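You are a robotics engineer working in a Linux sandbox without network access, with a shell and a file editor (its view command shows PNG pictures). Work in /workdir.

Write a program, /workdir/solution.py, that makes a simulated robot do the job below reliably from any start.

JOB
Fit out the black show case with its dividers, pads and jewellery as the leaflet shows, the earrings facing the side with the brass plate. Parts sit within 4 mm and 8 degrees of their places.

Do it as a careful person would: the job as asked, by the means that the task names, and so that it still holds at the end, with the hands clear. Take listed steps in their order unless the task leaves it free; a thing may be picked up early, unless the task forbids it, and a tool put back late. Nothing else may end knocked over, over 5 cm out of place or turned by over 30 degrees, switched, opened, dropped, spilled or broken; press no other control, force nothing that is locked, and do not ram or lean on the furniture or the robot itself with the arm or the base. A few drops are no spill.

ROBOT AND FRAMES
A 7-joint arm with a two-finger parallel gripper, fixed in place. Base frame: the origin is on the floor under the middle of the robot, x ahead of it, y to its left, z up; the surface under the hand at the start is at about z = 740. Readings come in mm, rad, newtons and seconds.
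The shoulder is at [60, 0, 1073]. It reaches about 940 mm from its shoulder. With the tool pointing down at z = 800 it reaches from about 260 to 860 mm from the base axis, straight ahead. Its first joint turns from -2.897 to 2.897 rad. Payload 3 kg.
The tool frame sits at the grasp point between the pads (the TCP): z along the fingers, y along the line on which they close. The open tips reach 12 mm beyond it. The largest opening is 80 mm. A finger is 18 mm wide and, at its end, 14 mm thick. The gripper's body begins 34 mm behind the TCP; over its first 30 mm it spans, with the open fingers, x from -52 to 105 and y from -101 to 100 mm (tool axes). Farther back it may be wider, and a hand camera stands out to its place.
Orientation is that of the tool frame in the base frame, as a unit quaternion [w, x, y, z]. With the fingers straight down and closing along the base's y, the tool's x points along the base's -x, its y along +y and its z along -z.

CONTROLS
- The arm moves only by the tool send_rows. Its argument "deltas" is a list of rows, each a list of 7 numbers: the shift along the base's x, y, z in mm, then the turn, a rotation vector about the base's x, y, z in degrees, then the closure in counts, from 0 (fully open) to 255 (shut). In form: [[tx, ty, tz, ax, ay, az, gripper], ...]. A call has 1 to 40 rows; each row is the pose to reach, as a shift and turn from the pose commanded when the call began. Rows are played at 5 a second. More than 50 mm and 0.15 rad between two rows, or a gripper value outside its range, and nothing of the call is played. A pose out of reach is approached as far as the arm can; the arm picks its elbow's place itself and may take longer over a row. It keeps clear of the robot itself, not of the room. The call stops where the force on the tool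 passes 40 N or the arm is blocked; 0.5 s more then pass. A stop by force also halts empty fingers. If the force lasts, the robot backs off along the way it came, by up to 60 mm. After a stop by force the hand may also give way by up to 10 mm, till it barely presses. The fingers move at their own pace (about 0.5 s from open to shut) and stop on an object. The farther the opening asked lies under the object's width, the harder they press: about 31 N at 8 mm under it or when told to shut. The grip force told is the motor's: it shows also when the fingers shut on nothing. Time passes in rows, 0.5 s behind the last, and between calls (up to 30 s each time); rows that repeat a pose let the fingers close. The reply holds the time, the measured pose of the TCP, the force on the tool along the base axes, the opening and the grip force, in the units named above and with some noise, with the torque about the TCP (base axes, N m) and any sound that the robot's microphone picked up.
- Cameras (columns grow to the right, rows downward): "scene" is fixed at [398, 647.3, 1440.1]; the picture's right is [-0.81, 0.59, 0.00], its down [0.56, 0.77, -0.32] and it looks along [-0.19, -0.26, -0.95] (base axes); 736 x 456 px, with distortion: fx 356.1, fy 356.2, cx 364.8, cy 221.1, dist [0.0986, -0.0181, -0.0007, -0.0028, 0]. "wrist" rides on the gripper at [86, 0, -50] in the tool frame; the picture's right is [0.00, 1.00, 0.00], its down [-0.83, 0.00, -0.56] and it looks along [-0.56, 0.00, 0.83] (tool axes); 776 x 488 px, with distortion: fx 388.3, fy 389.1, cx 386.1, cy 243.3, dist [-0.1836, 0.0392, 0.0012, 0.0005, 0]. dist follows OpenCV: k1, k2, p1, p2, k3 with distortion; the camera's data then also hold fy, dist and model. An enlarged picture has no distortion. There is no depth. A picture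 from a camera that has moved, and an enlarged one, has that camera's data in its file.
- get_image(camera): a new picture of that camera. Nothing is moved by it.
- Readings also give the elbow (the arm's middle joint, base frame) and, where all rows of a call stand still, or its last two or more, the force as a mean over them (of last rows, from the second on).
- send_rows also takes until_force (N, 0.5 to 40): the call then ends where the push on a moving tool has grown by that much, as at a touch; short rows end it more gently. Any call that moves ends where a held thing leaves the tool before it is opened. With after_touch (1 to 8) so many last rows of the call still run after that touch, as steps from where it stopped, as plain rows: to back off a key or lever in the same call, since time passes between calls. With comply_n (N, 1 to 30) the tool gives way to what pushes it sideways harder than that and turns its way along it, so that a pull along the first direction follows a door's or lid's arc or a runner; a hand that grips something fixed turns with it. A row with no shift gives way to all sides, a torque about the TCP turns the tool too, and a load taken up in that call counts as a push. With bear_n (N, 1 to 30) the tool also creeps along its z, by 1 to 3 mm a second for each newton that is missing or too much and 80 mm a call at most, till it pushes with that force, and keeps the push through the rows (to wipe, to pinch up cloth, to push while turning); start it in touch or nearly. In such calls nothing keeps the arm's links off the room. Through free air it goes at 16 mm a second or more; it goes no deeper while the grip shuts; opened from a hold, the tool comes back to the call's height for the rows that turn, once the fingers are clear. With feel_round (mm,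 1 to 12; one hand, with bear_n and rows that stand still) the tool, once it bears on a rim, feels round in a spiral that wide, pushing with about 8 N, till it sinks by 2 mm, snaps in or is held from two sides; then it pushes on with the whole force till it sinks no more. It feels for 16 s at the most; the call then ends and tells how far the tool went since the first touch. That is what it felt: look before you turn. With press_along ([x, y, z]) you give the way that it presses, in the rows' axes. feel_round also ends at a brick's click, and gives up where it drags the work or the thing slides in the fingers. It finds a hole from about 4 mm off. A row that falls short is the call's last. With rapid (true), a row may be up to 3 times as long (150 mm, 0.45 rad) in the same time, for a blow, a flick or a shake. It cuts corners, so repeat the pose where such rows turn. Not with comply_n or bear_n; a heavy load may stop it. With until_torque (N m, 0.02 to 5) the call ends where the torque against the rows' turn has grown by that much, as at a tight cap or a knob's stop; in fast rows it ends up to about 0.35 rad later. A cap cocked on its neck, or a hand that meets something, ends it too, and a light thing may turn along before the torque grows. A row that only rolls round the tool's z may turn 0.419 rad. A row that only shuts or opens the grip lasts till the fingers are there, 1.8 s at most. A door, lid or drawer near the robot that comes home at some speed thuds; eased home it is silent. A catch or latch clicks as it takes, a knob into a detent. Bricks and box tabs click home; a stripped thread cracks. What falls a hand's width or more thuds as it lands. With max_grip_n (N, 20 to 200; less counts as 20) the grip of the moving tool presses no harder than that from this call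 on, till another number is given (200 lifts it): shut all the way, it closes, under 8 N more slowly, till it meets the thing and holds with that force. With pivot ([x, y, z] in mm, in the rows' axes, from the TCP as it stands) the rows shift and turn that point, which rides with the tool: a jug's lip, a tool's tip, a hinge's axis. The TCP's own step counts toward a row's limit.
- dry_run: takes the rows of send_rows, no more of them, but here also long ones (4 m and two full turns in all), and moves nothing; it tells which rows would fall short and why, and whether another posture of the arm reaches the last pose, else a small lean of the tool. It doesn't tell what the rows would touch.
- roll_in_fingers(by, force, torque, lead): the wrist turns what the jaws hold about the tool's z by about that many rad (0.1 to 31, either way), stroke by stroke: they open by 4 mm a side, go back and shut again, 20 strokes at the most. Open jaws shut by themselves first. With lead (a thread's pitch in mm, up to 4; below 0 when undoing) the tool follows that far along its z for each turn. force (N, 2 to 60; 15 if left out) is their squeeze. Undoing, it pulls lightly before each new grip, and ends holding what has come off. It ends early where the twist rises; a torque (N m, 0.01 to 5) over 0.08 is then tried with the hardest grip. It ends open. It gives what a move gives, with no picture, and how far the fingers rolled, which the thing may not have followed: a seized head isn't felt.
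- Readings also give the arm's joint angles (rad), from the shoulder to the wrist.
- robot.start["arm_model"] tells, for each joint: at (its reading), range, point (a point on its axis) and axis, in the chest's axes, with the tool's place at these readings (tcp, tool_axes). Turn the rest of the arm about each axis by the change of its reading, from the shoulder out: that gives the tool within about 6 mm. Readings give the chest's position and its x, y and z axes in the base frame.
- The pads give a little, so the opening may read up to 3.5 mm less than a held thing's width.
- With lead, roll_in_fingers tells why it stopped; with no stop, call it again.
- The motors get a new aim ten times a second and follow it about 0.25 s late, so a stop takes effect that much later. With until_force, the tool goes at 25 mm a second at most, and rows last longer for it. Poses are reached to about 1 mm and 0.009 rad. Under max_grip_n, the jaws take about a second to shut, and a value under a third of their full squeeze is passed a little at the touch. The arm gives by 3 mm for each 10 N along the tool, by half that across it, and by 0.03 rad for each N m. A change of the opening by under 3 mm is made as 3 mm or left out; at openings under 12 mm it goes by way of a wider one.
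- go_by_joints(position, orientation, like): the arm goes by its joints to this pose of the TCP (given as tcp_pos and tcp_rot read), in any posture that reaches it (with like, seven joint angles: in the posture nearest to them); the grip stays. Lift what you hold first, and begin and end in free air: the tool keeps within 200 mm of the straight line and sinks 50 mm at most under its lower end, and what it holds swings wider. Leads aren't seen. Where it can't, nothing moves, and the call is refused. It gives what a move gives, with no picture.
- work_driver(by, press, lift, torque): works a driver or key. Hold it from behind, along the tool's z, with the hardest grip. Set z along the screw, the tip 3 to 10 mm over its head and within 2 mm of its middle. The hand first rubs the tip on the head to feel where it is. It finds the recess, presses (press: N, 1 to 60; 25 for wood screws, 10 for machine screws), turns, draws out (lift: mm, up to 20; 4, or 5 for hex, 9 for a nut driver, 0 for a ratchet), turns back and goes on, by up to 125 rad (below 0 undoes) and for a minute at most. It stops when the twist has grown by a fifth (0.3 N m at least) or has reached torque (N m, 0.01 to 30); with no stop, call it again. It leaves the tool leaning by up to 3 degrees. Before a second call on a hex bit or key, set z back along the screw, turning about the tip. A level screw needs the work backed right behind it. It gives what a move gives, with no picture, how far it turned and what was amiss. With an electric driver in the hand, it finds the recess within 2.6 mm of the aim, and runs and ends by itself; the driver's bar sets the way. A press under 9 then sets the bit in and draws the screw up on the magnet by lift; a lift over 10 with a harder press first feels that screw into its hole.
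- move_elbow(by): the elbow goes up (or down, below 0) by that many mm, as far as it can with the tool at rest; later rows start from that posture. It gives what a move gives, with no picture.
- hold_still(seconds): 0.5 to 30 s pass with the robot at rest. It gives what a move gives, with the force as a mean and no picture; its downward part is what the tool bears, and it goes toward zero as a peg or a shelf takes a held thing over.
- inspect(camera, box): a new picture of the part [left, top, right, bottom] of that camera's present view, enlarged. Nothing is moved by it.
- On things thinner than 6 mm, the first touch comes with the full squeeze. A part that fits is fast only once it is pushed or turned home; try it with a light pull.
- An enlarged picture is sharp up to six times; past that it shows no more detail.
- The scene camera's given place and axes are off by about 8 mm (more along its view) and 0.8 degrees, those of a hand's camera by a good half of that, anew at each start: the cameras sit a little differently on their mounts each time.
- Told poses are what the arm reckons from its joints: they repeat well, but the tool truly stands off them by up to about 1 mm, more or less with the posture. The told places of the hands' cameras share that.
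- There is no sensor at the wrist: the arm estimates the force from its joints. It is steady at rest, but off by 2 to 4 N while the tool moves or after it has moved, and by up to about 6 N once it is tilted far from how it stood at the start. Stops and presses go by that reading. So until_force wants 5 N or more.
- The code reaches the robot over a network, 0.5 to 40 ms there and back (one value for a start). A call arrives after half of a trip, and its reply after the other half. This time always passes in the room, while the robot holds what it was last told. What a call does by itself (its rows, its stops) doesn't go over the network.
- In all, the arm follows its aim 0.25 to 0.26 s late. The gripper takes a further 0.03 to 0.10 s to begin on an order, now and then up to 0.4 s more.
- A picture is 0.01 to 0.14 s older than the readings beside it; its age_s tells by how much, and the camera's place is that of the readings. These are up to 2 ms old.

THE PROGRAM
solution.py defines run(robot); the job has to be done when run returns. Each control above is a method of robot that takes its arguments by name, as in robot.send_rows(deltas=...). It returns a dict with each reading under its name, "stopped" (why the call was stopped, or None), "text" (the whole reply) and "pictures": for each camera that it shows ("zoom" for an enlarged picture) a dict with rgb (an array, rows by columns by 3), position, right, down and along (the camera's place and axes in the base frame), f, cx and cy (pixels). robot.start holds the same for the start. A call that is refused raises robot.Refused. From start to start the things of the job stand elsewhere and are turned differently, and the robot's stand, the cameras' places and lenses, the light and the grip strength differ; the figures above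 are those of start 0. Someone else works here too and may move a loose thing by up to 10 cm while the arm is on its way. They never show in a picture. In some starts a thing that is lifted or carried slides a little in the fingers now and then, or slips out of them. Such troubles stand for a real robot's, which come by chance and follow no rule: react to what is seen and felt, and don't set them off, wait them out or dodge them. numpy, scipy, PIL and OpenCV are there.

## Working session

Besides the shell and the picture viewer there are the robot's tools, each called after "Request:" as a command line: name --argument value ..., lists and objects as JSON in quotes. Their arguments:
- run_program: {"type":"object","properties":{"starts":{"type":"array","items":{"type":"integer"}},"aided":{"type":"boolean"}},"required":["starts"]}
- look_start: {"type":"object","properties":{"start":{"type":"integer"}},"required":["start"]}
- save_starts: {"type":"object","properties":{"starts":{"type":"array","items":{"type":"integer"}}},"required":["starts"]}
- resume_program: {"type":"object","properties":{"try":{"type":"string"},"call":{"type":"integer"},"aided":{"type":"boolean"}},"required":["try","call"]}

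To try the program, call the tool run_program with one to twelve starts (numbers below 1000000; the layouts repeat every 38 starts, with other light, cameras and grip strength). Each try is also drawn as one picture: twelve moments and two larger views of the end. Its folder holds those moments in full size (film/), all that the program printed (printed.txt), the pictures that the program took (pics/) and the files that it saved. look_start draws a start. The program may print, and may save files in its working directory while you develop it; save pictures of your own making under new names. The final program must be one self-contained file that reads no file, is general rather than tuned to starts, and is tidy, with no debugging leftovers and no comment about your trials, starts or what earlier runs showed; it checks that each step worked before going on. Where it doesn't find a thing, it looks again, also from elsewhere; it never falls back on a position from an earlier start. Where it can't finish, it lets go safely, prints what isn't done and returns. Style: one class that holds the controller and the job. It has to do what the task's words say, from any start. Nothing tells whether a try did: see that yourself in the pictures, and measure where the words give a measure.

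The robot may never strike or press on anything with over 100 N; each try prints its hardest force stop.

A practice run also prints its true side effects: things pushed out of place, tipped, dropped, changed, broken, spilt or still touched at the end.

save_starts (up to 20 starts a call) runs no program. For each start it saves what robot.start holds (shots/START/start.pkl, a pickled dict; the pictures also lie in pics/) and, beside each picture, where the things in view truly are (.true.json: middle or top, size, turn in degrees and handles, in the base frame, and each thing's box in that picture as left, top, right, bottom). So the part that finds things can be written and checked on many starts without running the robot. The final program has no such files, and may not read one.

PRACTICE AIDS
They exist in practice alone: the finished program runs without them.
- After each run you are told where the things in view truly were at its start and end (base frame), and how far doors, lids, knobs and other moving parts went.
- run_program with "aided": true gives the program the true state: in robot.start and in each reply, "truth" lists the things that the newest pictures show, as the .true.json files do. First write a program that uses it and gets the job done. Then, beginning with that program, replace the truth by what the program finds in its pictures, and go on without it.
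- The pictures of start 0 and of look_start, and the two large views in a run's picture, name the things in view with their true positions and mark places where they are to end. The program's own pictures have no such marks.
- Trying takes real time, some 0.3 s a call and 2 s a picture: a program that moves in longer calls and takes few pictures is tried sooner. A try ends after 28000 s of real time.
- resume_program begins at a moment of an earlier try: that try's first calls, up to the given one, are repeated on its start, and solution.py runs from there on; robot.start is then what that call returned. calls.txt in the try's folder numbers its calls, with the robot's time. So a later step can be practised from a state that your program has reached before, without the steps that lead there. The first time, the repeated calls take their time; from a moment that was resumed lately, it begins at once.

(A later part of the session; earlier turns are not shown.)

```bash
cd /workdir; ls; wc -l src/*.py; cat src/a_geometry.py
```

```text
pics
runs
shots
solution.py
src
start0
w
  415 src/a_geometry.py
  260 src/b_vision.py
  197 src/c_arm.py
  327 src/d_find.py
  340 src/e_job.py
 1539 total
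"""Fits out the black show case with dividers, pads and jewellery as its leaflet shows.

The parts are found with the hand camera, first by colour and outline and then by fitting the
edges of their shapes. A held part and its place are measured in one picture just before the
part goes in. Lengths are in mm and angles in rad; a pose is a 4 x 4 matrix.
"""
from heapq import heapify, heappop, heappush
from itertools import product
from types import SimpleNamespace

import cv2
import numpy as np
from scipy.ndimage import gaussian_filter1d
from scipy.optimize import least_squares
from scipy.spatial.transform import Rotation

DEG = np.pi / 180
UP = np.array([0.0, 0.0, 1.0])
TOOL_DOWN = np.diag([-1.0, 1.0, -1.0])


# ---------------------------------------------------------------- poses

def turn(vector):
    return Rotation.from_rotvec(vector).as_matrix()


def turn_vector(matrix):
    return Rotation.from_matrix(matrix[:3, :3]).as_rotvec()


def pose_of(position=(0, 0, 0), axes=np.eye(3)):
    pose = np.eye(4)
    pose[:3, :3], pose[:3, 3] = axes, position
    return pose


def flat(x, y, z, yaw=0.0):
    return pose_of((x, y, z), turn(UP * yaw))


def twist(six):
    return pose_of(six[:3], turn(six[3:6]))


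def inverse(pose):
    return pose_of(-pose[:3, :3].T @ pose[:3, 3], pose[:3, :3].T)


def carry(pose, points):
    return np.asarray(points, float) @ pose[:3, :3].T + pose[:3, 3]


def shifted(pose, shift):
    return pose_of(pose[:3, 3] + shift, pose[:3, :3])


def heading(vector):
    return np.arctan2(vector[1], vector[0])


def tilt_of(pose):
    return np.arccos(np.clip(pose[2, 2], -1, 1))


def levelled(pose):
    return flat(*pose[:3, 3], heading(pose[:3, 0]))


def unit(vectors):
    return vectors / (np.linalg.norm(vectors, axis=-1, keepdims=True) + 1e-12)


def swing(start, end):
    """The rotation vector of the shortest turn from one direction to another."""
    axis = np.cross(start, end)
    return unit(axis) * np.arctan2(np.linalg.norm(axis), np.dot(start, end))


def backed_off(tool, distance):
    """A pose of the tool above this one, from which both jaws pass a thing alike."""
    return shifted(tool, distance * unit(UP - tool[:3, 1] * tool[2, 1]))


def tool_axes(yaw, lean=0.0):
    """Fingers down with the camera looking towards yaw; a lean swings the tips that way."""
    return turn(UP * yaw) @ turn([0, -lean, 0]) @ TOOL_DOWN


# ---------------------------------------------------------------- shapes
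# A solid is a row [normal, offset] for each of its faces. An edge sample is a row of its
# point, its tangent and the normals of the two faces that meet there.

def box(low, high):
    return np.c_[np.vstack([np.eye(3), -np.eye(3)]), np.r_[high, -np.array(low, float)]]


def prism(radius, bottom, top):
    angles = np.arange(12) * np.pi / 6
    walls = np.c_[np.cos(angles), np.sin(angles), np.zeros(12), np.full(12, radius)]
    return np.vstack([walls, [0, 0, 1, top], [0, 0, -1, -bottom]])


def line(start, end, normal, other, spacing=4.0):
    start, end = np.array(start, float), np.array(end, float)
    count = max(2, round(np.linalg.norm(end - start) / spacing))
    steps = (np.arange(count)[:, None] + 0.5) / count
    return np.c_[start + (end - start) * steps,
                 np.tile(np.r_[unit(end - start), normal, other], (count, 1))]


def box_edges(low, high, spacing=4.0, foot=True):
    corners, edges = np.array([low, high], float), []
    for along, first, second in product(range(3), (0, 1), (0, 1)):
        a, b = [axis for axis in range(3) if axis != along]
        if b == 2 and second == 0 and not foot:
            continue
        start, end = corners[0].copy(), corners[1].copy()
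        start[a] = end[a] = corners[first, a]
        start[b] = end[b] = corners[second, b]
        trim = (end - start) * 0.08 if end[along] - start[along] < 12 else unit(end - start)
        edges.append(line(start + trim, end - trim, np.eye(3)[a] * (2 * first - 1),
                          np.eye(3)[b] * (2 * second - 1), spacing))
    return np.vstack(edges)


def rectangle(half_x, half_y, frame, spacing):
    """The edges of a rectangle that is drawn on the frame's plane."""
    corners = carry(frame, [(x * half_x, y * half_y, 0) for x, y in ((-1, -1), (1, -1), (1, 1), (-1, 1))])
    return np.vstack([line(corners[k - 1], corners[k], frame[:3, 2], frame[:3, 2], spacing) for k in range(4)])


def circle(radius, z, normal, other, count=36):
    """Normals are given as (outward, upward)."""
    angles = np.arange(count) * 2 * np.pi / count
    out = np.c_[np.cos(angles), np.sin(angles), np.zeros(count)]
    return np.c_[out * radius + UP * z, np.cross(UP, out),
                 out * normal[0] + UP * normal[1], out * other[0] + UP * other[1]]


def cone_outline(cone, eye):
    """The two lines along which a cone (radius, z, radius, z) is seen to end."""
    r0, z0, r1, z1 = cone
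    reach = (r0 + (r1 - r0) * (eye[2] - z0) / (z1 - z0)) / max(np.hypot(*eye[:2]), 1e-6)
    edges = [np.zeros((0, 12))]
    for side in (1, -1) if abs(reach) < 0.9 else ():
        angle = heading(eye) + side * np.arccos(reach)
        out = np.array([np.cos(angle), np.sin(angle), 0])
        edges.append(line(out * r0 + UP * z0, out * r1 + UP * z1, unit(eye), unit(eye), 2.5))
    return np.vstack(edges)


def shape(kind, half, height, solids, edges, cones=(), turns=1, outline=None, bore=0.0):
    """The origin is under the middle of the foot.

    turns counts the yaws that look alike (0 for a band); the outline is what shows from above.
    """
    outline = rectangle(*half, flat(0, 0, height), 3) if outline is None else outline
    return SimpleNamespace(kind=kind, half=np.array(half, float), height=height, middle=UP * height / 2,
                           thin=half[1] < 3, solids=solids, edges=np.vstack(edges), cones=cones, turns=turns,
                           outline=outline, bore=bore)


def case_shape():
    (x, y), (a, b), top = CASE_OUTER, CASE_INNER, CASE_HEIGHT
    solids, edges = [box((-x, -y, 0), (x, y, CASE_FLOOR))], []
    slots = [(s * a, 0, (s, 0, 0)) for s in (1, -1)]
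    slots += [(q * PITCH / 2, s * b, (0, s, 0)) for s, q in product((1, -1), repeat=2)]
    for s in (1, -1):
        solids += [box((min(s * a, s * x), -y, 0), (max(s * a, s * x), y, top)),
                   box((-x, min(s * b, s * y), 0), (x, max(s * b, s * y), top))]
        edges += [line((3 - x, s * y, top), (x - 3, s * y, top), UP, UP),
                  line((s * x, 3 - y, top), (s * x, y - 3, top), UP, UP)]
        for u, v in ((3 - a, -45), (-35, 35), (45, a - 3)):
            edges.append(line((u, s * b, top), (v, s * b, top), (0, -s, 0), (0, -s, 0)))
        for u, v in ((3 - b, -5), (5, b - 3)):
            edges.append(line((s * a, u, top), (s * a, v, top), (-s, 0, 0), (-s, 0, 0)))
    for u, v, out in slots:
        mouth, out = np.array([u, v, top]), np.array(out, float)
        side = np.cross(UP, out)
        edges.append(line(mouth + 3.9 * out - side, mouth + 3.9 * out + side, UP, UP))
        edges += [line(mouth + s * side + out, mouth + s * side + 3 * out, UP, UP)
                  for s in (2.3, -2.3)]
    return shape("case", CASE_OUTER, top, solids, edges, turns=2)


def divider_shape(kind, half, notches):
    low, high = (-half, -2, 0), (half, 2, DIVIDER_HEIGHT)
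    edges = box_edges(low, high, 3.0)
    for x in notches:
        edges = edges[np.abs(edges[:, 0] - x) > 4.5]
    ends = [line((s * half, -1.2, high[2]), (s * half, 1.2, high[2]), UP, (s, 0, 0), 0.4)
            for s in (1, -1)]
    return shape(kind, (half, 2), DIVIDER_HEIGHT, [box(low, high)], [edges, *ends], turns=2)


def pad_shape(kind, height, solids, edges, cones=(), turns=4):
    low, high = (-PAD_HALF, -PAD_HALF, 2.0), (PAD_HALF, PAD_HALF, PAD_TOP)
    return shape(kind, (PAD_HALF, PAD_HALF), height, [box(low, high), *solids],
                 [box_edges(low, high, 3.0), *edges], cones, turns,
                 rectangle(PAD_HALF, PAD_HALF, flat(0, 0, PAD_TOP), 3))


def cream_shape():
    bars = [((-27, a, PAD_TOP), (27, b, 19)) for a, b in ((1.42, 9.95), (-9.95, -1.42))]
    return pad_shape("cream", 19, [box(*bar) for bar in bars],
                     [box_edges(*bar, 3.0, foot=False) for bar in bars], turns=2)


def band_shape(kind, inner, lip, outer, height):
    top = [circle(lip, height, (0, 1), (0, 1)), circle(inner, height, (0, 1), (0, 1))]
    foot = [circle(inner, 0, (-1, 0), (-1, 0))] + [circle(outer, 0, (1, 0), (1, 0))] * (lip == outer)
    return shape(kind, (outer, outer), height, [prism(outer, 0, height)], top + foot, turns=0,
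                 outline=np.vstack(top), bore=inner)


def card_shape():
    """The earrings hang on the side of -y."""
    low, high = (-25, -1, 0), (25, 1, 64)
    ends = [line((s * 25, -0.6, z), (s * 25, 0.6, z), UP * (z - 1) / 63, (s, 0, 0), 0.3)
            for s, z in product((1, -1), (0, 64))]
    return shape("card", (25, 1), 64, [box(low, high)], [box_edges(low, high, 3.0), *ends])


def slab_shape(kind, half_x, half_y, height):
    low, high = (-half_x, -half_y, 0), (half_x, half_y, height)
    return shape(kind, (half_x, half_y), height, [box(low, high)], [box_edges(low, high, foot=False)], turns=2)


def card_holder_shape():
    bars = [((-124.8, a, 0), (124.8, b, 14)) for a, b in ((1.5, 18), (-18, -1.5))]
    return shape("card holder", (124.8, 18), 14, [box(*bar) for bar in bars],
                 [box_edges(*bar) for bar in bars], turns=2)


def board_shape():
    cloth = rectangle(415.8, 165.8, flat(0, 0, BOARD_HEIGHT), 8)
    return shape("board", (420, 170), BOARD_HEIGHT, [box((-420, -170, 0), (420, 170, BOARD_HEIGHT))],
                 [cloth], turns=2, outline=cloth)


def leaflet_shape():
    sheet = pose_of((0, 0, 136), turn([60 * DEG, 0, 0]))
    wedge = np.vstack([box((-212, -80, 0), (212, 110, 268)), [*sheet[:3, 2], sheet[:3, 2] @ sheet[:3, 3]]])
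    return shape("leaflet", (210, 80), 268, [wedge],
                 [rectangle(210, 150.5, sheet, 10), rectangle(49, 33.5, sheet @ flat(100.7, -104.5, 0), 5)])


CASE_OUTER, CASE_INNER, CASE_HEIGHT, CASE_FLOOR = (128.85, 88.85), (117.95, 77.95), 30.0, 6.0
PITCH, DIVIDER_HEIGHT, PAD_HALF, PAD_TOP = 80.0, 22.0, 37.33, 5.4
TABLE_Z, BOARD_HEIGHT = 740.0, 9.0

CASE = case_shape()
LONG = divider_shape("long", 121.35, (-PITCH / 2, PITCH / 2))
SHORT = divider_shape("short", 81.4, ())
CREAM = cream_shape()
BLUE = pad_shape("blue", 41.5, [prism(7.6, PAD_TOP, 31), prism(5.5, 31, 41.5)],
                 [circle(4.05, 41.5, (0, 1), (0, 1), 10)], [(7.6, 8, 7.6, 30), (7.25, 32, 4.4, 40.5)])
RED = pad_shape("red", 38.3, [prism(23.9, PAD_TOP, 33.2), prism(21, 33.2, 38.3)],
                [circle(23.9, 33.2, (0.7, 0.7), (1, 0)), circle(19.9, 38.3, (0, 1), (0, 1))],
                [(23.9, 8, 23.9, 32)])
RING = band_shape("ring", 8.8, 11.1, 11.1, 8.8)
BANGLE = band_shape("bangle", 25.3, 27.1, 29.3, 11.8)
CARD = card_shape()
DIVIDER_HOLDER = slab_shape("divider holder", 55, 47, 12)
CARD_HOLDER = card_holder_shape()
BOARD = board_shape()
LEAFLET = leaflet_shape()


def laid_flat(form):
    """The slab that a thin shape makes when it lies, and the shape's pose in the slab's axes."""
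    slab = slab_shape("lying " + form.kind, form.half[0], form.height / 2, 2 * form.half[1])
    return slab, pose_of((0, -form.height / 2, form.half[1]), turn([-np.pi / 2, 0, 0]))


def alike(form, pose, other):
    """The pose that shows the shape as this one does and is turned most like the other."""
    yaw = heading((inverse(pose) @ other)[:3, 0])
    pitch = 2 * np.pi / (form.turns or 3600)
    return pose @ flat(0, 0, 0, round(yaw / pitch) * pitch)


def placed(solid, pose, grow=0.0):
    normals = solid[:, :3] @ pose[:3, :3].T
    return np.c_[normals, solid[:, 3] + normals @ pose[:3, 3] + grow]


def joined(form, others):
    """A shape together with the tops of others, each given with its pose in the first one's axes."""
    edges, solids = [form.edges], list(form.solids)
    for other, pose in others:
        turned = (other.edges.reshape(-1, 4, 3) @ pose[:3, :3].T).reshape(-1, 12)
        turned[:, :3] += pose[:3, 3]
        edges.append(turned[other.edges[:, 2] == other.height])
        solids += [placed(solid, pose) for solid in other.solids]
    return shape(form.kind, form.half, form.height, solids, edges)


def gap(points, solids):
    """How far the points stay outside of all the solids; below zero where one is inside."""
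    return min(((points @ s[:, :3].T - s[:, 3]).max(1).min() for s in solids), default=np.inf)


def floor_under(points, solids):
    """The height at which points that come straight down first meet one of the solids."""
    heights = [-np.inf]
    for solid in solids:
        roof = solid[solid[:, 2] > 0.1]
        tops = ((roof[:, 3] - points[:, :2] @ roof[:, :2].T) / roof[:, 2]).min(1)
        heights += list(tops[(np.c_[points[:, :2], tops - 0.1] @ solid[:, :3].T <= solid[:, 3]).all(1)])
    return max(heights)


def hidden(eye, points, solids):
    """Which points have one of the solids between them and the eye."""
    rays, covered = points - eye, np.zeros(len(points), bool)
    for solid in solids:
        rate = rays @ solid[:, :3].T + 1e-9
        at = (solid[:, 3] - solid[:, :3] @ eye) / rate
        enter = np.where(rate < 0, at, 0).max(1)
        covered |= (enter < np.where(rate > 0, at, 1).min(1)) & (enter < 1)
    return covered


# ---------------------------------------------------------------- the hand, in the tool's axes

def finger_boxes(opening):
    boxes = []
    for x, thick, back, front in ((9, 14.5, -9, 12), (10, 22, -22, -9), (12, 30, -36, -22)):
        near, far = opening / 2, opening / 2 + thick
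        boxes += [((-x, near, back), (x, far, front)), ((-x, -far, back), (x, -near, front))]
    return boxes


def skin(low, high, spacing):
    """Points all over the outside of a box."""
    grid = np.meshgrid(*[np.linspace(a, b, int((b - a) / spacing) + 2) for a, b in zip(low, high)])
    points = np.stack(grid, -1).reshape(-1, 3)
    return points[((points == low) | (points == high)).any(1)]


HAND_BODY = np.vstack([skin((-52, -101, -110), (52, 101, -34), 12),
                       skin((52, -45, -110), (105, 45, -34), 12),
                       skin((-70, -70, -280), (70, 70, -110), 35)])
LEANS = np.array([0, 8, -8, 16, -16, 24, -24, 32, -32, 40, -40]) * DEG


def finger_points(opening):
    return np.vstack([skin(low, high, 3.5 if high[2] > 0 else 6) for low, high in finger_boxes(opening)])


def grips(yaws, width, tips, offsets=(0,), stiffness=1.0, drop=0.0, slack=0.0, skews=(0,), cost=0.0):
    """Ways to hold a shape: poses of the tool in its axes, with the fingertips down to a height.

    With a skew the jaws come down askew and turn the thing as they shut.
    """
    found = []
    for yaw, offset, lean, skew in product(yaws, offsets, LEANS, np.array(skews) * DEG):
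        axes = tool_axes(yaw * DEG, lean)
        touch = carry(flat(0, 0, 0, yaw * DEG), (-offset, 0, tips + 4 * np.cos(lean) + 9 * abs(np.sin(lean))))
        pose = pose_of(touch - 8 * axes[:, 2], axes)
        found.append(SimpleNamespace(pose=pose, approach=flat(0, 0, 0, skew) @ pose, width=width, drop=drop,
                                     span=(width + 18 * abs(np.sin(skew))) / np.cos(skew) + slack,
                                     cost=cost + stiffness * (lean / (16 * DEG)) ** 2 + drop / 3 + 30 * abs(skew)))
    return found


# Dividers are held off their middle, so that the camera sees their near end. Round the ends of
# a cream pad's bars the fingers don't fit into its cell, so it is let go a little above its seat.
ALL_ROUND = range(0, 360, 15)
GRIPS = {
    "long": grips((0, 180), 4, 10, (52,), 3) + grips((0, 180), 4, 12, (25, 52, 80), 3, cost=6),
    "short": grips((0, 180), 4, 10, (15,), 3) + grips((0, 180), 4, 12, (-15, 15), 3, cost=6),
    "cream": grips((0, 180), 19.9, 7.5, skews=(0, 20, -20)) + grips((90, 270), 54, 11, drop=14),
    "blue": grips(ALL_ROUND, 15.2, 13),
    "red": grips(ALL_ROUND, 47.8, 20),
    "bangle": grips(ALL_ROUND, 57, 4, stiffness=3) + grips(ALL_ROUND, 57, 7, stiffness=3, cost=8),
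    "ring": grips(ALL_ROUND, 22.2, 1.8, stiffness=3) + grips(ALL_ROUND, 22.2, 4, stiffness=3, cost=8),
    "card": grips((0, 180), 2, 55, slack=8),
    "card holder": grips((0, 180), 36, 3, range(-105, 106, 15)),
}


# ---------------------------------------------------------------- the leaflet's steps

def step(form, colour, x, y, z, mouth, yaw=0.0, drop=0.0, play=0.35, sag=0.0):
    """A part's seat in the case's axes; the brass plate is at -y.

    The part meets what guides it mouth above its seat, and is let go drop above it. In the
    fingers it may hang lower by sag without that showing.
    """
    return SimpleNamespace(form=form, colour=colour, seat=flat(x, y, CASE_FLOOR + z, yaw),
                           mouth=mouth, drop=drop, play=play, sag=sag)


RIM = CASE_HEIGHT - CASE_FLOOR
STEPS = (
    step(LONG, "pale wood", 0, 0, 0, RIM, play=0.27),
    *[step(SHORT, "pale wood", x, 0, 0, RIM, 90 * DEG, play=0.27) for x in (-40, 40)],
    *[step(CREAM, "cream", x, 40, 0, RIM) for x in (-80, 0, 80)],
    step(BLUE, "blue", -80, -40, 0, RIM),
    step(RED, "red", 0, -40, 0, RIM),
    step(BLUE, "blue", 80, -40, 0, RIM),
    step(BANGLE, "silver", 0, -40, PAD_TOP, RED.height - PAD_TOP, drop=14.5, play=0.7),
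    step(RING, "gold", -80, -40, PAD_TOP, BLUE.height - PAD_TOP, drop=2, play=0.4),
    step(BANGLE, "gold", 0, -40, PAD_TOP + 12, RED.height - PAD_TOP - 12, drop=2.5, play=0.7),
    step(RING, "silver", 80, -40, PAD_TOP, BLUE.height - PAD_TOP, drop=2, play=0.4),
    *[step(CARD, colour, x, 40, 7, CREAM.height - 7, play=0.25, sag=5)
      for colour, x in (("black", 0), ("teal", 80), ("pink", -80))],
)

# Where the camera is aimed to see the whole board, given from the case as the robot sees it.
SURVEY = ((0, -100), (290, -100), (-290, -100))
WIDER_SURVEY = ((420, 30), (140, -190), (-140, -190), (-420, 30), (0, 20))
```

```bash
cd /workdir; cat src/c_arm.py
```

```text
# ---------------------------------------------------------------- the controller and the job

def thing(form, colour=None):
    """Something on the table; seat is its pose in the case's axes once it has been put in.

    A thing that has gone astray may lie anyhow; last is the point where it was last known to be.
    """
    name = form.kind if colour in (None, form.kind) else f"{colour} {form.kind}"
    return SimpleNamespace(name=name, form=form, colour=colour, pose=None, seat=None, astray=False, last=None)


class ShowCaseFitter:
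    """Moves the arm, keeps track of the things on the table and does the job."""

    def __init__(self, robot):
        self.robot = robot
        self.grip = 0
        self.note(robot.start)
        self.aim = self.tool
        picture = robot.start["pictures"]["wrist"]
        self.told_mount = inverse(self.tool) @ pose_of(picture["position"], self.camera_axes(picture))
        self.mount, self.gain = self.told_mount, np.ones(3, np.float32)
        model = robot.start["arm_model"]
        self.shoulder = np.add(robot.start["chest position"], model["point"][1])
        low, high = model["range"][6]
        self.yaw_range = (-high + 0.1, -low - 0.1)

        self.table_z, self.middle = TABLE_Z, None
        self.facing = heading(self.tool[:3, 3] - self.shoulder)
        self.case, self.board, self.leaflet = thing(CASE), thing(BOARD, "cloth"), thing(LEAFLET)
        self.divider_holder, self.card_holder = thing(DIVIDER_HOLDER, "wood"), thing(CARD_HOLDER, "wood")
        self.parts = [thing(step.form, step.colour) for step in STEPS]
        self.things = [self.case, self.board, self.leaflet, self.divider_holder, self.card_holder, *self.parts]
        self.held = self.hold = self.gripped = None
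        self.holder_home = None

    # ------------------------------------------------------------ readings

    def note(self, reply):
        w, x, y, z = reply["tcp_rot"]
        self.tool = pose_of(reply["tcp_pos"], Rotation.from_quat([x, y, z, w]).as_matrix())
        self.force = np.array(reply["force"], float)
        self.opening, self.elbow = reply["grip_width"], np.array(reply["elbow"])
        self.stopped = reply["stopped"]

    @staticmethod
    def camera_axes(picture):
        axes = np.array([picture["right"], picture["down"], picture["along"]]).T
        return Rotation.from_matrix(axes).as_matrix()

    def look(self):
        """A picture of the hand camera, with the arm at rest."""
        self.note(self.robot.hold_still(seconds=0.5))
        picture = self.robot.get_image(camera="wrist")["pictures"]["wrist"]
        # The camera's axes are told more finely than the tool's.
        self.tool = pose_of(self.tool[:3, 3], self.camera_axes(picture) @ self.told_mount[:3, :3].T)
        image = picture["rgb"].astype(np.float32) / 255 * self.gain
        return SimpleNamespace(
            image=image, field=edge_field(image, 0.8), tool=self.tool, camera=self.tool @ self.mount,
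            focal=np.array([picture["f"], picture.get("fy", picture["f"])]),
            centre=np.array([picture["cx"], picture["cy"]]), dist=picture.get("dist", np.zeros(5)), places={},
            fingers=[placed(box(*corners), self.tool, 1.2) for corners in finger_boxes(self.opening)])

    # ------------------------------------------------------------ reach and clearance

    def lean_and_yaw(self, pose):
        """Splits the tool's turn; the yaw is unwrapped the way the last joint can go."""
        lean = swing(-UP, pose[:3, 2])
        middle = heading(pose[:3, 3] - self.shoulder) + np.mean(self.yaw_range)
        yaw = heading((turn(-lean) @ pose[:3, :3] @ TOOL_DOWN)[:, 0])
        return lean, middle + (yaw - middle + np.pi) % (2 * np.pi) - np.pi

    def arm_shape(self, pose):
        """The distance from the shoulder to the wrist, and the angle of the sixth joint."""
        arm = pose[:3, 3] - 207 * pose[:3, 2] - self.shoulder
        along = arm @ pose[:3, 2]
        across = np.linalg.norm(arm - along * pose[:3, 2]) - 88
        stretch = np.hypot(across, along)
        forearm = np.arccos(np.clip((392.8 ** 2 + stretch ** 2 - 326.6 ** 2) / (2 * 392.8 * stretch), -1, 1))
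        return stretch, np.arctan2(across, along) - forearm - 0.2115

    def in_reach(self, pose):
        yaw = self.lean_and_yaw(pose)[1] - heading(pose[:3, 3] - self.shoulder)
        stretch, bend = self.arm_shape(pose)
        return 195 < stretch < 710 and bend > -0.45 and self.yaw_range[0] < yaw < self.yaw_range[1]

    def reaches(self, *poses):
        """Asks the arm whether it can go through these poses."""
        path = [pose for start, end in zip((self.aim, *poses), poses)
                for pose in self.between(start, end, 300, 0.8)]
        try:
            return "fall short" not in self.robot.dry_run(deltas=self.rows(path))["text"]
        except self.robot.Refused:
            return False

    def solids(self, without=(), grow=0.0):
        """What is known to stand in the room, less these things and the one in the hand."""
        return [placed(solid, item.pose, grow) for item in self.things
                if item.pose is not None and not any(item is other for other in (self.held, *without))
                for solid in item.form.solids]

    def room(self, poses, points, without=()):
        """How far points that ride with the tool stay clear of everything at these poses."""
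        points = np.vstack([carry(pose, points) for pose in poses])
        # Little is known of the room beyond the ends of the board, so the hand keeps out of it.
        beyond = 0 if self.board.pose is None else np.abs(carry(inverse(self.board.pose), points)[:, 0]).max()
        return min(gap(points, self.solids(without)), points[:, 2].min() - self.table_z, BOARD.half[0] + 140 - beyond)

    def hand_points(self):
        load = [carry(self.hold, self.held.form.edges[:, :3])] if self.held else []
        return np.vstack([HAND_BODY, finger_points(self.opening)[::3], *load])

    # ------------------------------------------------------------ motion

    def between(self, start, end, step=45.0, angle=0.14):
        """Poses along a straight line, as far apart as two rows may be."""
        (lean0, yaw0), (lean1, yaw1) = self.lean_and_yaw(start), self.lean_and_yaw(end)
        shift = end[:3, 3] - start[:3, 3]
        count = np.ceil(max(np.linalg.norm(shift) / step, 1,
                            (np.linalg.norm(lean1 - lean0) + abs(yaw1 - yaw0)) / angle))
        return [pose_of(start[:3, 3] + k * shift,
                        turn(lean0 + k * (lean1 - lean0)) @ tool_axes(yaw0 + k * (yaw1 - yaw0)))
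                for k in np.arange(1, count + 1) / count]

    def rows(self, poses):
        return [[*map(float, pose[:3, 3] - self.aim[:3, 3]),
                 *map(float, turn_vector(pose[:3, :3] @ self.aim[:3, :3].T) / DEG), self.grip]
                for pose in poses]

    def follow(self, poses, **options):
        """Plays the poses as rows and tells whether the arm got to the last one."""
        for first in range(0, len(poses), 40):
            part = poses[first:first + 40]
            reply = self.robot.send_rows(deltas=self.rows(part), **options)
            self.note(reply)
            self.aim = part[-1]
            if self.stopped or "out of reach" in reply["text"]:
                self.aim = self.tool
                return False
        return True

    def move(self, pose, step=45.0, **options):
        return self.follow(self.between(self.aim, pose, step), **options)

    def rise(self, height, step=10.0):
        return self.move(shifted(self.aim, UP * height), step)

    def open_to(self, opening):
        grip = int(np.clip(round(255 * (1 - opening / 80)), 0, 255))
        if grip != self.grip:
            self.grip = grip
            self.follow([self.aim])

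    def travel(self, pose):
        """Goes up, across and down to a pose, as low as the things on the way allow."""
        points, step = self.hand_points(), 35.0 if self.held else 45.0

        def raised(corner, height):
            return shifted(corner, UP * max(0.0, self.table_z + height - carry(corner, points)[:, 2].min()))

        hub = pose_of(self.shoulder * (1, 1, 0) + turn(UP * self.facing) @ (480, 0, self.table_z + 120))
        for hubs, height in product(((), (self.aim, pose)), range(64, 200, 22)):
            corners = [raised(corner, height) for corner in
                       (self.aim, *[pose_of(hub[:3, 3], end[:3, :3]) for end in hubs], pose)]
            across = [p for start, end in zip(corners, corners[1:]) for p in self.between(start, end, step)]
            needed = min(14, self.room(corners[:1], points) - 1, self.room(corners[-1:], points) - 1)
            if all(map(self.in_reach, across)) and self.room(across, points) > max(needed, 4):
                return self.follow(self.between(self.aim, corners[0], 20) + across
                                   + self.between(corners[-1], pose, 20))
        return False

    def lift_elbow(self):
        """Brings the elbow back up when it has wandered to a side."""
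        aside = unit(np.cross(UP, self.tool[:3, 3] - 207 * self.tool[:3, 2] - self.shoulder))
        if abs(aside @ (self.elbow - self.shoulder)) > 70:
            self.dev("elbow", aside @ (self.elbow - self.shoulder))
            self.note(self.robot.move_elbow(by=300))
            self.dev("elbow", aside @ (self.elbow - self.shoulder), self.tool, self.aim)

    def camera_pose(self, target, distance, yaw, slant):
        """The tool's pose that has the camera look at a point, slant off the vertical."""
        axes = tool_axes(yaw, slant - np.arccos(self.mount[2, 2]))
        return pose_of(target - axes @ carry(self.mount, (0, -0.08 * distance, distance)), axes)

    def view_of(self, target, distance, yaws, slants=(30, 38, 46, 54, 62, 20, 10), without=()):
        """A picture of a point from the first of these sides that the hand can get to."""
        for yaw, slant in product(yaws, slants):
            pose = self.camera_pose(np.array(target), distance, yaw, slant * DEG)
            eye = carry(pose, self.mount[:3, 3])
            if (self.in_reach(pose) and self.room([pose], self.hand_points()) > 14
                    and not hidden(eye, np.array([target]) + 8 * UP, self.solids(without, -1))[0]
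                    and self.reaches(pose) and self.travel(pose)):
                self.lift_elbow()
                return self.look()
        return None
```

```bash
cd /workdir; cat src/e_job.py
```

```text
    # ------------------------------------------------------------ choosing a grip

    def stance(self, item):
        """The pose in which the jaws take a thing: they set a card or divider upright if it leans a little."""
        return levelled(item.pose) if item.form.thin and tilt_of(item.pose) < 10 * DEG else item.pose

    def strain(self, pose):
        """What it costs the arm to work at a pose."""
        if not (self.in_reach(pose) and self.in_reach(shifted(pose, 70 * UP))):
            return np.inf
        lean, yaw = self.lean_and_yaw(pose)
        return ((np.linalg.norm(lean) / (16 * DEG)) ** 2 + max(0.0, self.arm_shape(pose)[0] - 685) ** 2 / 300
                + 0.1 * abs(yaw - heading(pose[:3, 3] - self.shoulder) - 0.5) ** 2)

    def squeeze(self, pose, opening, without):
        """What it costs that the hand comes near other things on its way down to a pose."""
        way = [backed_off(pose, height) for height in (0, 4, 22, 45)]
        fingers = finger_points(opening)
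        floor, beside = self.room(way[:1], fingers, without), self.room(way[1:], fingers, without)
        body = self.room(way, HAND_BODY, without) if floor > 0.6 and beside > 1.5 else 0
        return max(0.0, 5.5 - beside) ** 2 / 3 + max(0.0, 16 - body) ** 2 / 25 if body > 6 else np.inf

    def plan(self, item, goals, step=None, along=(), ways=None):
        """The best grip that serves both where a thing is and at one of the goals.

        With a step, the goals are its seat in the case. along names what moves with the thing.
        """
        known, refused, stance, queue = {}, set(), self.stance(item), []

        def key(pose):
            return (np.round(pose, 3) + 0.0).tobytes()

        def rated(rate, pose, *more):
            entry = rate.__name__, key(pose), more[:1]
            if entry not in known:
                known[entry] = rate(pose, *more)
            return known[entry]

        def widest(pose, span, plays, without):
            return min((rated(self.squeeze, pose, span + 2 * play, without) + rank / 2, span + 2 * play)
                       for rank, play in enumerate(plays))

        for grip, goal in product(ways or GRIPS[item.form.kind], goals):
            drop = max(step.drop, grip.drop) if step else 0.0
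            take, put = stance @ grip.approach, shifted(goal, drop * UP) @ grip.pose
            cost = grip.cost + rated(self.strain, take) + rated(self.strain, put) + 0.1 * (2 - take[:3, 0] @ put[:3, 0])
            if cost < np.inf:
                queue.append((cost, len(queue),
                              SimpleNamespace(grip=grip, goal=goal, drop=drop, take=take, put=put, opening=None)))
        heapify(queue)
        while queue and len(refused) < 20:
            cost, number, plan = heappop(queue)
            if key(plan.take) in refused or key(plan.put) in refused:
                continue
            if plan.opening is None:
                extra, plan.opening = widest(plan.take, plan.grip.span, (6, 3.5), [item])
                if extra < np.inf:
                    more, plan.release = widest(plan.put, plan.grip.span, (6, 2.5), [item, *along])
                    plan.cost = cost + extra + more
                    if plan.cost < np.inf:
                        heappush(queue, (plan.cost, number, plan))
                continue
            high_take, high_put = shifted(plan.take, 70 * UP), shifted(plan.put, 70 * UP)
            if self.reaches(high_take, plan.take, high_take, high_put, plan.put):
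                return plan
            refused.add(key(plan.put if self.reaches(high_take, plan.take) else plan.take))
        return None

    # ------------------------------------------------------------ taking and putting

    def take(self, item, plan, view):
        """Grips a thing that the view has just shown."""
        self.open_to(plan.opening)
        if not self.travel(backed_off(plan.take, 42)):
            return False
        near = self.look()
        if not (self.is_there(item, near) and self.refit(item, [view, near], 1.5)):
            return False
        goal = self.stance(item) @ plan.grip.approach
        if not self.move(goal, 5, until_force=7) and np.linalg.norm((self.tool - goal)[:3, 3]) > 2:
            self.let_go(plan.opening)
            self.take_stock()
            return False
        self.open_to(plan.grip.width - 9 if plan.grip.width > 21 else 0)
        if not self.grips(plan):
            self.let_go(plan.opening)
            return False
        self.held, item.astray = item, False
        self.hold = self.gripped = inverse(plan.grip.pose)
        return True

    def grips(self, plan):
        """Whether the jaws stand as far apart as the thing is wide."""
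        return max(plan.grip.width - 5, 0.4) < self.opening < plan.grip.width + 3.5

    def is_there(self, item, view):
        spread = (1.5, 1.5, 1.5, 0.02, 0.02, 0.02)
        return fit_pose([view], item.form, item.pose, spread, (6, 4, 2), self.blockers(item))[1] > 0.4

    def let_go(self, opening):
        """Opens a little and backs off upwards."""
        if self.held:
            self.held.pose, self.held = self.tool @ self.hold, None
        self.open_to(opening)
        self.move(backed_off(self.aim, 45), 10)

    def refit_held(self, view):
        """Measures how the thing sits in the fingers and tells whether it is still there."""
        form = self.held.form
        spin = 0.05 if form.turns == 4 else 0.01
        spreads = [(1.5, 0.6, 1.2, 0.012, 0.03, spin), (7, 1, 7, 0.02, 0.25, 4 * spin)]
        if form is CARD:
            # Seen edge-on, a card shows only where it hangs to the side.
            spreads = [(0.01, 0.6, 0.01, 0.02, 1e-4, spin)]
        fits = [best_fit([view], form, [view.tool @ self.gripped], spread, (8, 4, 2), (), view.tool, draws)
                for spread, draws in zip(spreads, (1000, 6000))]
        (pose, support), slid = fits[0], fits[-1]
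        self.dev("held", support, slid[1], inverse(view.tool) @ pose @ inverse(self.gripped), inverse(view.tool) @ slid[0] @ inverse(self.gripped))
        if slid[1] > max(support + 0.05, 0.45):
            pose, support = slid
            self.gripped = inverse(view.tool) @ pose
        if support > 0.4:
            self.hold = inverse(view.tool) @ pose
        return support > 0.4

    def refit_base(self, view, step):
        """Measures what a part goes into or onto, and returns the pose of the part's seat."""
        case, height = self.refit_case(view), step.seat[2, 3] - CASE_FLOOR
        if not height:
            return None if case is None else case @ step.seat
        pad = next(part for part in self.parts if part.seat is not None and part.form.half[0] == PAD_HALF
                   and np.hypot(*(part.seat - step.seat)[:2, 3]) < 10)
        pose, support = fit_pose([view], pad.form, pad.pose, (0.7, 0.7, 0.5, 0.003, 0.003, 0.01), (4, 3, 2),
                                 self.blockers(pad) + self.held_solids(view))
        self.dev("pad", support, (inverse(pad.pose) @ pose)[:3, 3])
        if support < 0.45 and case is None:
            return None
        return alike(pad.form, pose if support > 0.45 else pad.pose, self.case.pose) @ flat(0, 0, height)

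    def line_up(self, step, spin):
        """Brings the held part to just above the mouth of its seat, measuring both together."""
        item, height, lags = self.held, step.mouth + step.sag + 4, [np.zeros(6)]
        corners = np.array([(x, y, 0) for x, y in product(*zip(-item.form.half, item.form.half))])
        if not self.travel(shifted(self.case.pose @ step.seat @ spin, (height + 32) * UP) @ inverse(self.hold)):
            return None
        for attempt in range(9):
            view = self.look()
            if not self.refit_held(view):
                return None
            seat = self.refit_base(view, step)
            if seat is None:
                self.seek_case()
                return None
            now = view.tool @ self.hold
            wanted = shifted(levelled(seat @ spin), height * UP)
            if not item.form.turns:
                wanted = alike(item.form, wanted, now)
            miss = carry(wanted, corners) - carry(now, corners)
            self.dev("miss", (miss @ wanted[:3, :3])[[0, 3]])
            if np.abs(miss[:, :2]).max() < step.play + 0.04 * attempt and np.abs(miss[:, 2]).max() < 1.5:
                break
            # The joints stick: come in the same way each time, and allow for how far the arm lags.
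            lag = inverse(view.tool) @ self.aim
            lags += [np.r_[lag[:3, 3], turn_vector(lag)]] * bool(attempt)
            aim = wanted @ inverse(self.hold) @ twist(np.mean(lags, 0))
            aside = pose_of(aim[:3, 3] + turn(UP * heading(aim[:3, 3])) @ (1.5, 2.5, 5), turn(UP * 0.03) @ aim[:3, :3])
            if not self.follow(self.between(self.aim, aside, 10) + [aside] + [shifted(aim, k * UP) for k in (3, 1.5, 0)]):
                return None
        return seat

    def insert(self, step, plan, seat):
        """Lowers the lined-up part to its seat; where it catches, it is tried a little to each side."""
        def height():
            return (self.tool @ self.hold)[2, 3] - seat[2, 3]

        start, top, end = self.aim, height(), plan.drop or -2.0
        for tries, nudge in enumerate((None, None, (0.8, 0), (-0.8, 0), (0, 0.8), (0, -0.8), (0.8, 0.8), (-0.8, -0.8),
                      (0.8, -0.8), (-0.8, 0.8))):
            levels, line = [height()], shifted(start, seat[:3, :2] @ (nudge or (0, 0)))
            if nudge:
                self.follow([shifted(self.aim, 3 * UP), *[shifted(line, (levels[0] + 3 - top) * UP)] * 2])
                levels = [levels[0] + 2, levels[0] + 1]
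            while levels[-1] > end:
                free = end + step.sag + 5 < levels[-1] < step.mouth - 3 and step.form is not SHORT
                levels.append(max(levels[-1] - (3 if free else 1.2), end))
            self.follow([shifted(line, (level - top) * UP) for level in levels], until_force=6)
            self.dev("insert", nudge, height(), self.force)
            if not self.grips(plan):
                return False
            if height() < plan.drop + step.sag + 3 + min(tries, 3):
                return True
        self.move(start, 3)
        return False

    def put_in(self, step, plan):
        """Carries the held part to its seat and leaves it there."""
        spin = inverse(self.case.pose @ step.seat) @ plan.goal
        self.rise(14, 3)
        for _ in range(4):
            seat = self.line_up(step, spin) if self.grips(plan) else None
            if seat is not None and self.insert(step, plan, seat):
                self.let_go(plan.release)
                return True
        self.put_down(plan, plan.take)
        return False

    def put_down(self, plan, pose):
        """Sets the held thing down with the tool at a pose; one that has slipped out is lost."""
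        item = self.held
        if self.grips(plan) and self.travel(shifted(pose, 25 * UP)):
            self.move(shifted(pose, -UP), 3, until_force=6)
        held = self.grips(plan)
        self.let_go(plan.opening)
        if not held:
            self.lose(item)
        return held

    def check_seat(self, item, step):
        """Looks at a part that has been put in, from more sides while in doubt, and notes its seat."""
        form, views = item.form, []
        seat = alike(form, step.seat, inverse(self.case.pose) @ item.pose)
        tips = np.minimum(2 / form.half[::-1], 0.05)
        for side in np.array([0, 30, -30]) * DEG:
            item.pose, item.seat = self.case.pose @ seat, seat
            view, item.seat = self.close_view(item, side), None
            if view is None or self.refit_case(view) is None and not self.seek_case():
                continue
            views, goal = [view, *views], self.case.pose @ seat
            (item.pose, support), off = (
                best_fit(views, form, [goal], (doubt, doubt, doubt, *tips, 0.02), (6, 4, 2), self.blockers(item))
                for doubt in (0.8, 3))
            if off[1] > support + 0.05:
                item.pose, support = off
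            shift = np.linalg.norm(carry(item.pose, form.middle) - carry(goal, form.middle))
            angle = np.linalg.norm(turn_vector(inverse(goal) @ alike(form, item.pose, goal)))
            self.dev("seat", carry(inverse(goal), carry(item.pose, form.middle)) - form.middle, angle / DEG, support)
            if support > 0.5 and shift < 3.2 and angle < 7 * DEG:
                item.pose, item.seat, item.astray = goal, seat, False
                return True
        item.astray = True
        return False

    # ------------------------------------------------------------ getting at awkward things

    def slide_card_holder(self, shifts):
        """Slides the card holder, with its cards, to the first that can be done of these shifts from its home."""
        holder = self.card_holder
        for _ in range(3):
            view = self.examine(holder)
            if view is None:
                return False
            home = holder.pose if self.holder_home is None else alike(CARD_HOLDER, self.holder_home, holder.pose)
            cards = [part for part in self.parts if part.form is CARD and part.seat is None and part.pose is not None]
            goals = [shifted(home, shift) for shift in shifts]
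            plans = (self.plan(holder, [goal], along=cards) for goal in goals if self.is_clear(holder, goal, cards))
            plan = next(filter(None, plans), None)
            if plan is None:
                return False
            if self.take(holder, plan, view):
                self.holder_home, start = home, self.tool
                self.move(plan.put, 8, until_force=12)
                for card in cards:
                    card.pose = self.tool @ inverse(start) @ card.pose
                self.let_go(plan.opening)
                if np.linalg.norm((holder.pose - plan.goal)[:2, 3]) < 8:
                    return self.examine(holder) is not None
        return False

    def is_clear(self, item, pose, along=()):
        """Whether a thing has room to stand at a pose."""
        points = carry(pose, skin((*-item.form.half, 4), (*item.form.half, 8), 8))
        return gap(points, self.solids([item, self.board, *along])) > 8

    def bring_nearer(self, item, view):
        """Moves a part that no grip serves to an easier place; a card goes with its holder."""
        if item.form is CARD:
            return self.slide_card_holder([-way * self.board.pose[:3, 1] for way in (140, 100, 60)])
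        places = [self.board.pose @ flat(x, y, BOARD_HEIGHT) for x, y in product((-260, -150, 150, 260), (-90, 0))]
        goals = [place @ flat(0, 0, 0, yaw * DEG) for place in places if self.is_clear(item, place)
                 for yaw in range(0, 360, 90)]
        plan = self.plan(item, goals)
        if plan is not None and self.take(item, plan, view):
            self.rise(14, 3)
            self.put_down(plan, plan.put)
        return plan is not None

    # ------------------------------------------------------------ the job

    def choose(self, step):
        """The nearest of the loose parts that suit a step."""
        parts = [part for part in self.parts
                 if part.form is step.form and part.colour == step.colour and part.seat is None]
        return min(parts, key=lambda part: np.inf if part.pose is None
                   else np.hypot(*(part.pose[:3, 3] - self.shoulder)[:2]))

    def goals(self, step):
        count = step.form.turns or len(ALL_ROUND)
        return [self.case.pose @ step.seat @ flat(0, 0, 0, 2 * np.pi * k / count) for k in range(count)]

    def fit_part(self, step):
        item, may_move = self.choose(step), True
        for _ in range(10):
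            view = self.examine(item)
            if view is None:
                return False
            astray_by = np.linalg.norm((self.case.pose @ step.seat - item.pose)[:3, 3])
            if astray_by < 6 and self.check_seat(item, step):
                return True
            plan = self.plan(item, self.goals(step), step)
            if may_move and (plan is None or item.form is CARD and plan.cost > 6 and not item.astray):
                may_move = False
                self.bring_nearer(item, view)
            elif plan is None:
                return False
            elif self.take(item, plan, view):
                may_move = True
                if self.put_in(step, plan) and self.check_seat(item, step):
                    return True
        return False

    def prepare(self):
        """Finds the case, its front and the things round it."""
        for _ in range(3):
            views = self.measure_case()
            if views:
                guess, self.leaflet.pose = self.leaflet.pose, None
                self.spot(views[1])
                self.leaflet.pose = guess if self.leaflet.pose is None else self.leaflet.pose
                if self.board.pose is not None and self.find_plate(views[0] + views[1]):
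                    return True
        return False

    def do_job(self, first=0):
        for step in STEPS[first:]:
            if not self.fit_part(step):
                return False
        if self.holder_home is not None:
            self.slide_card_holder([np.zeros(3)])
        return True
```

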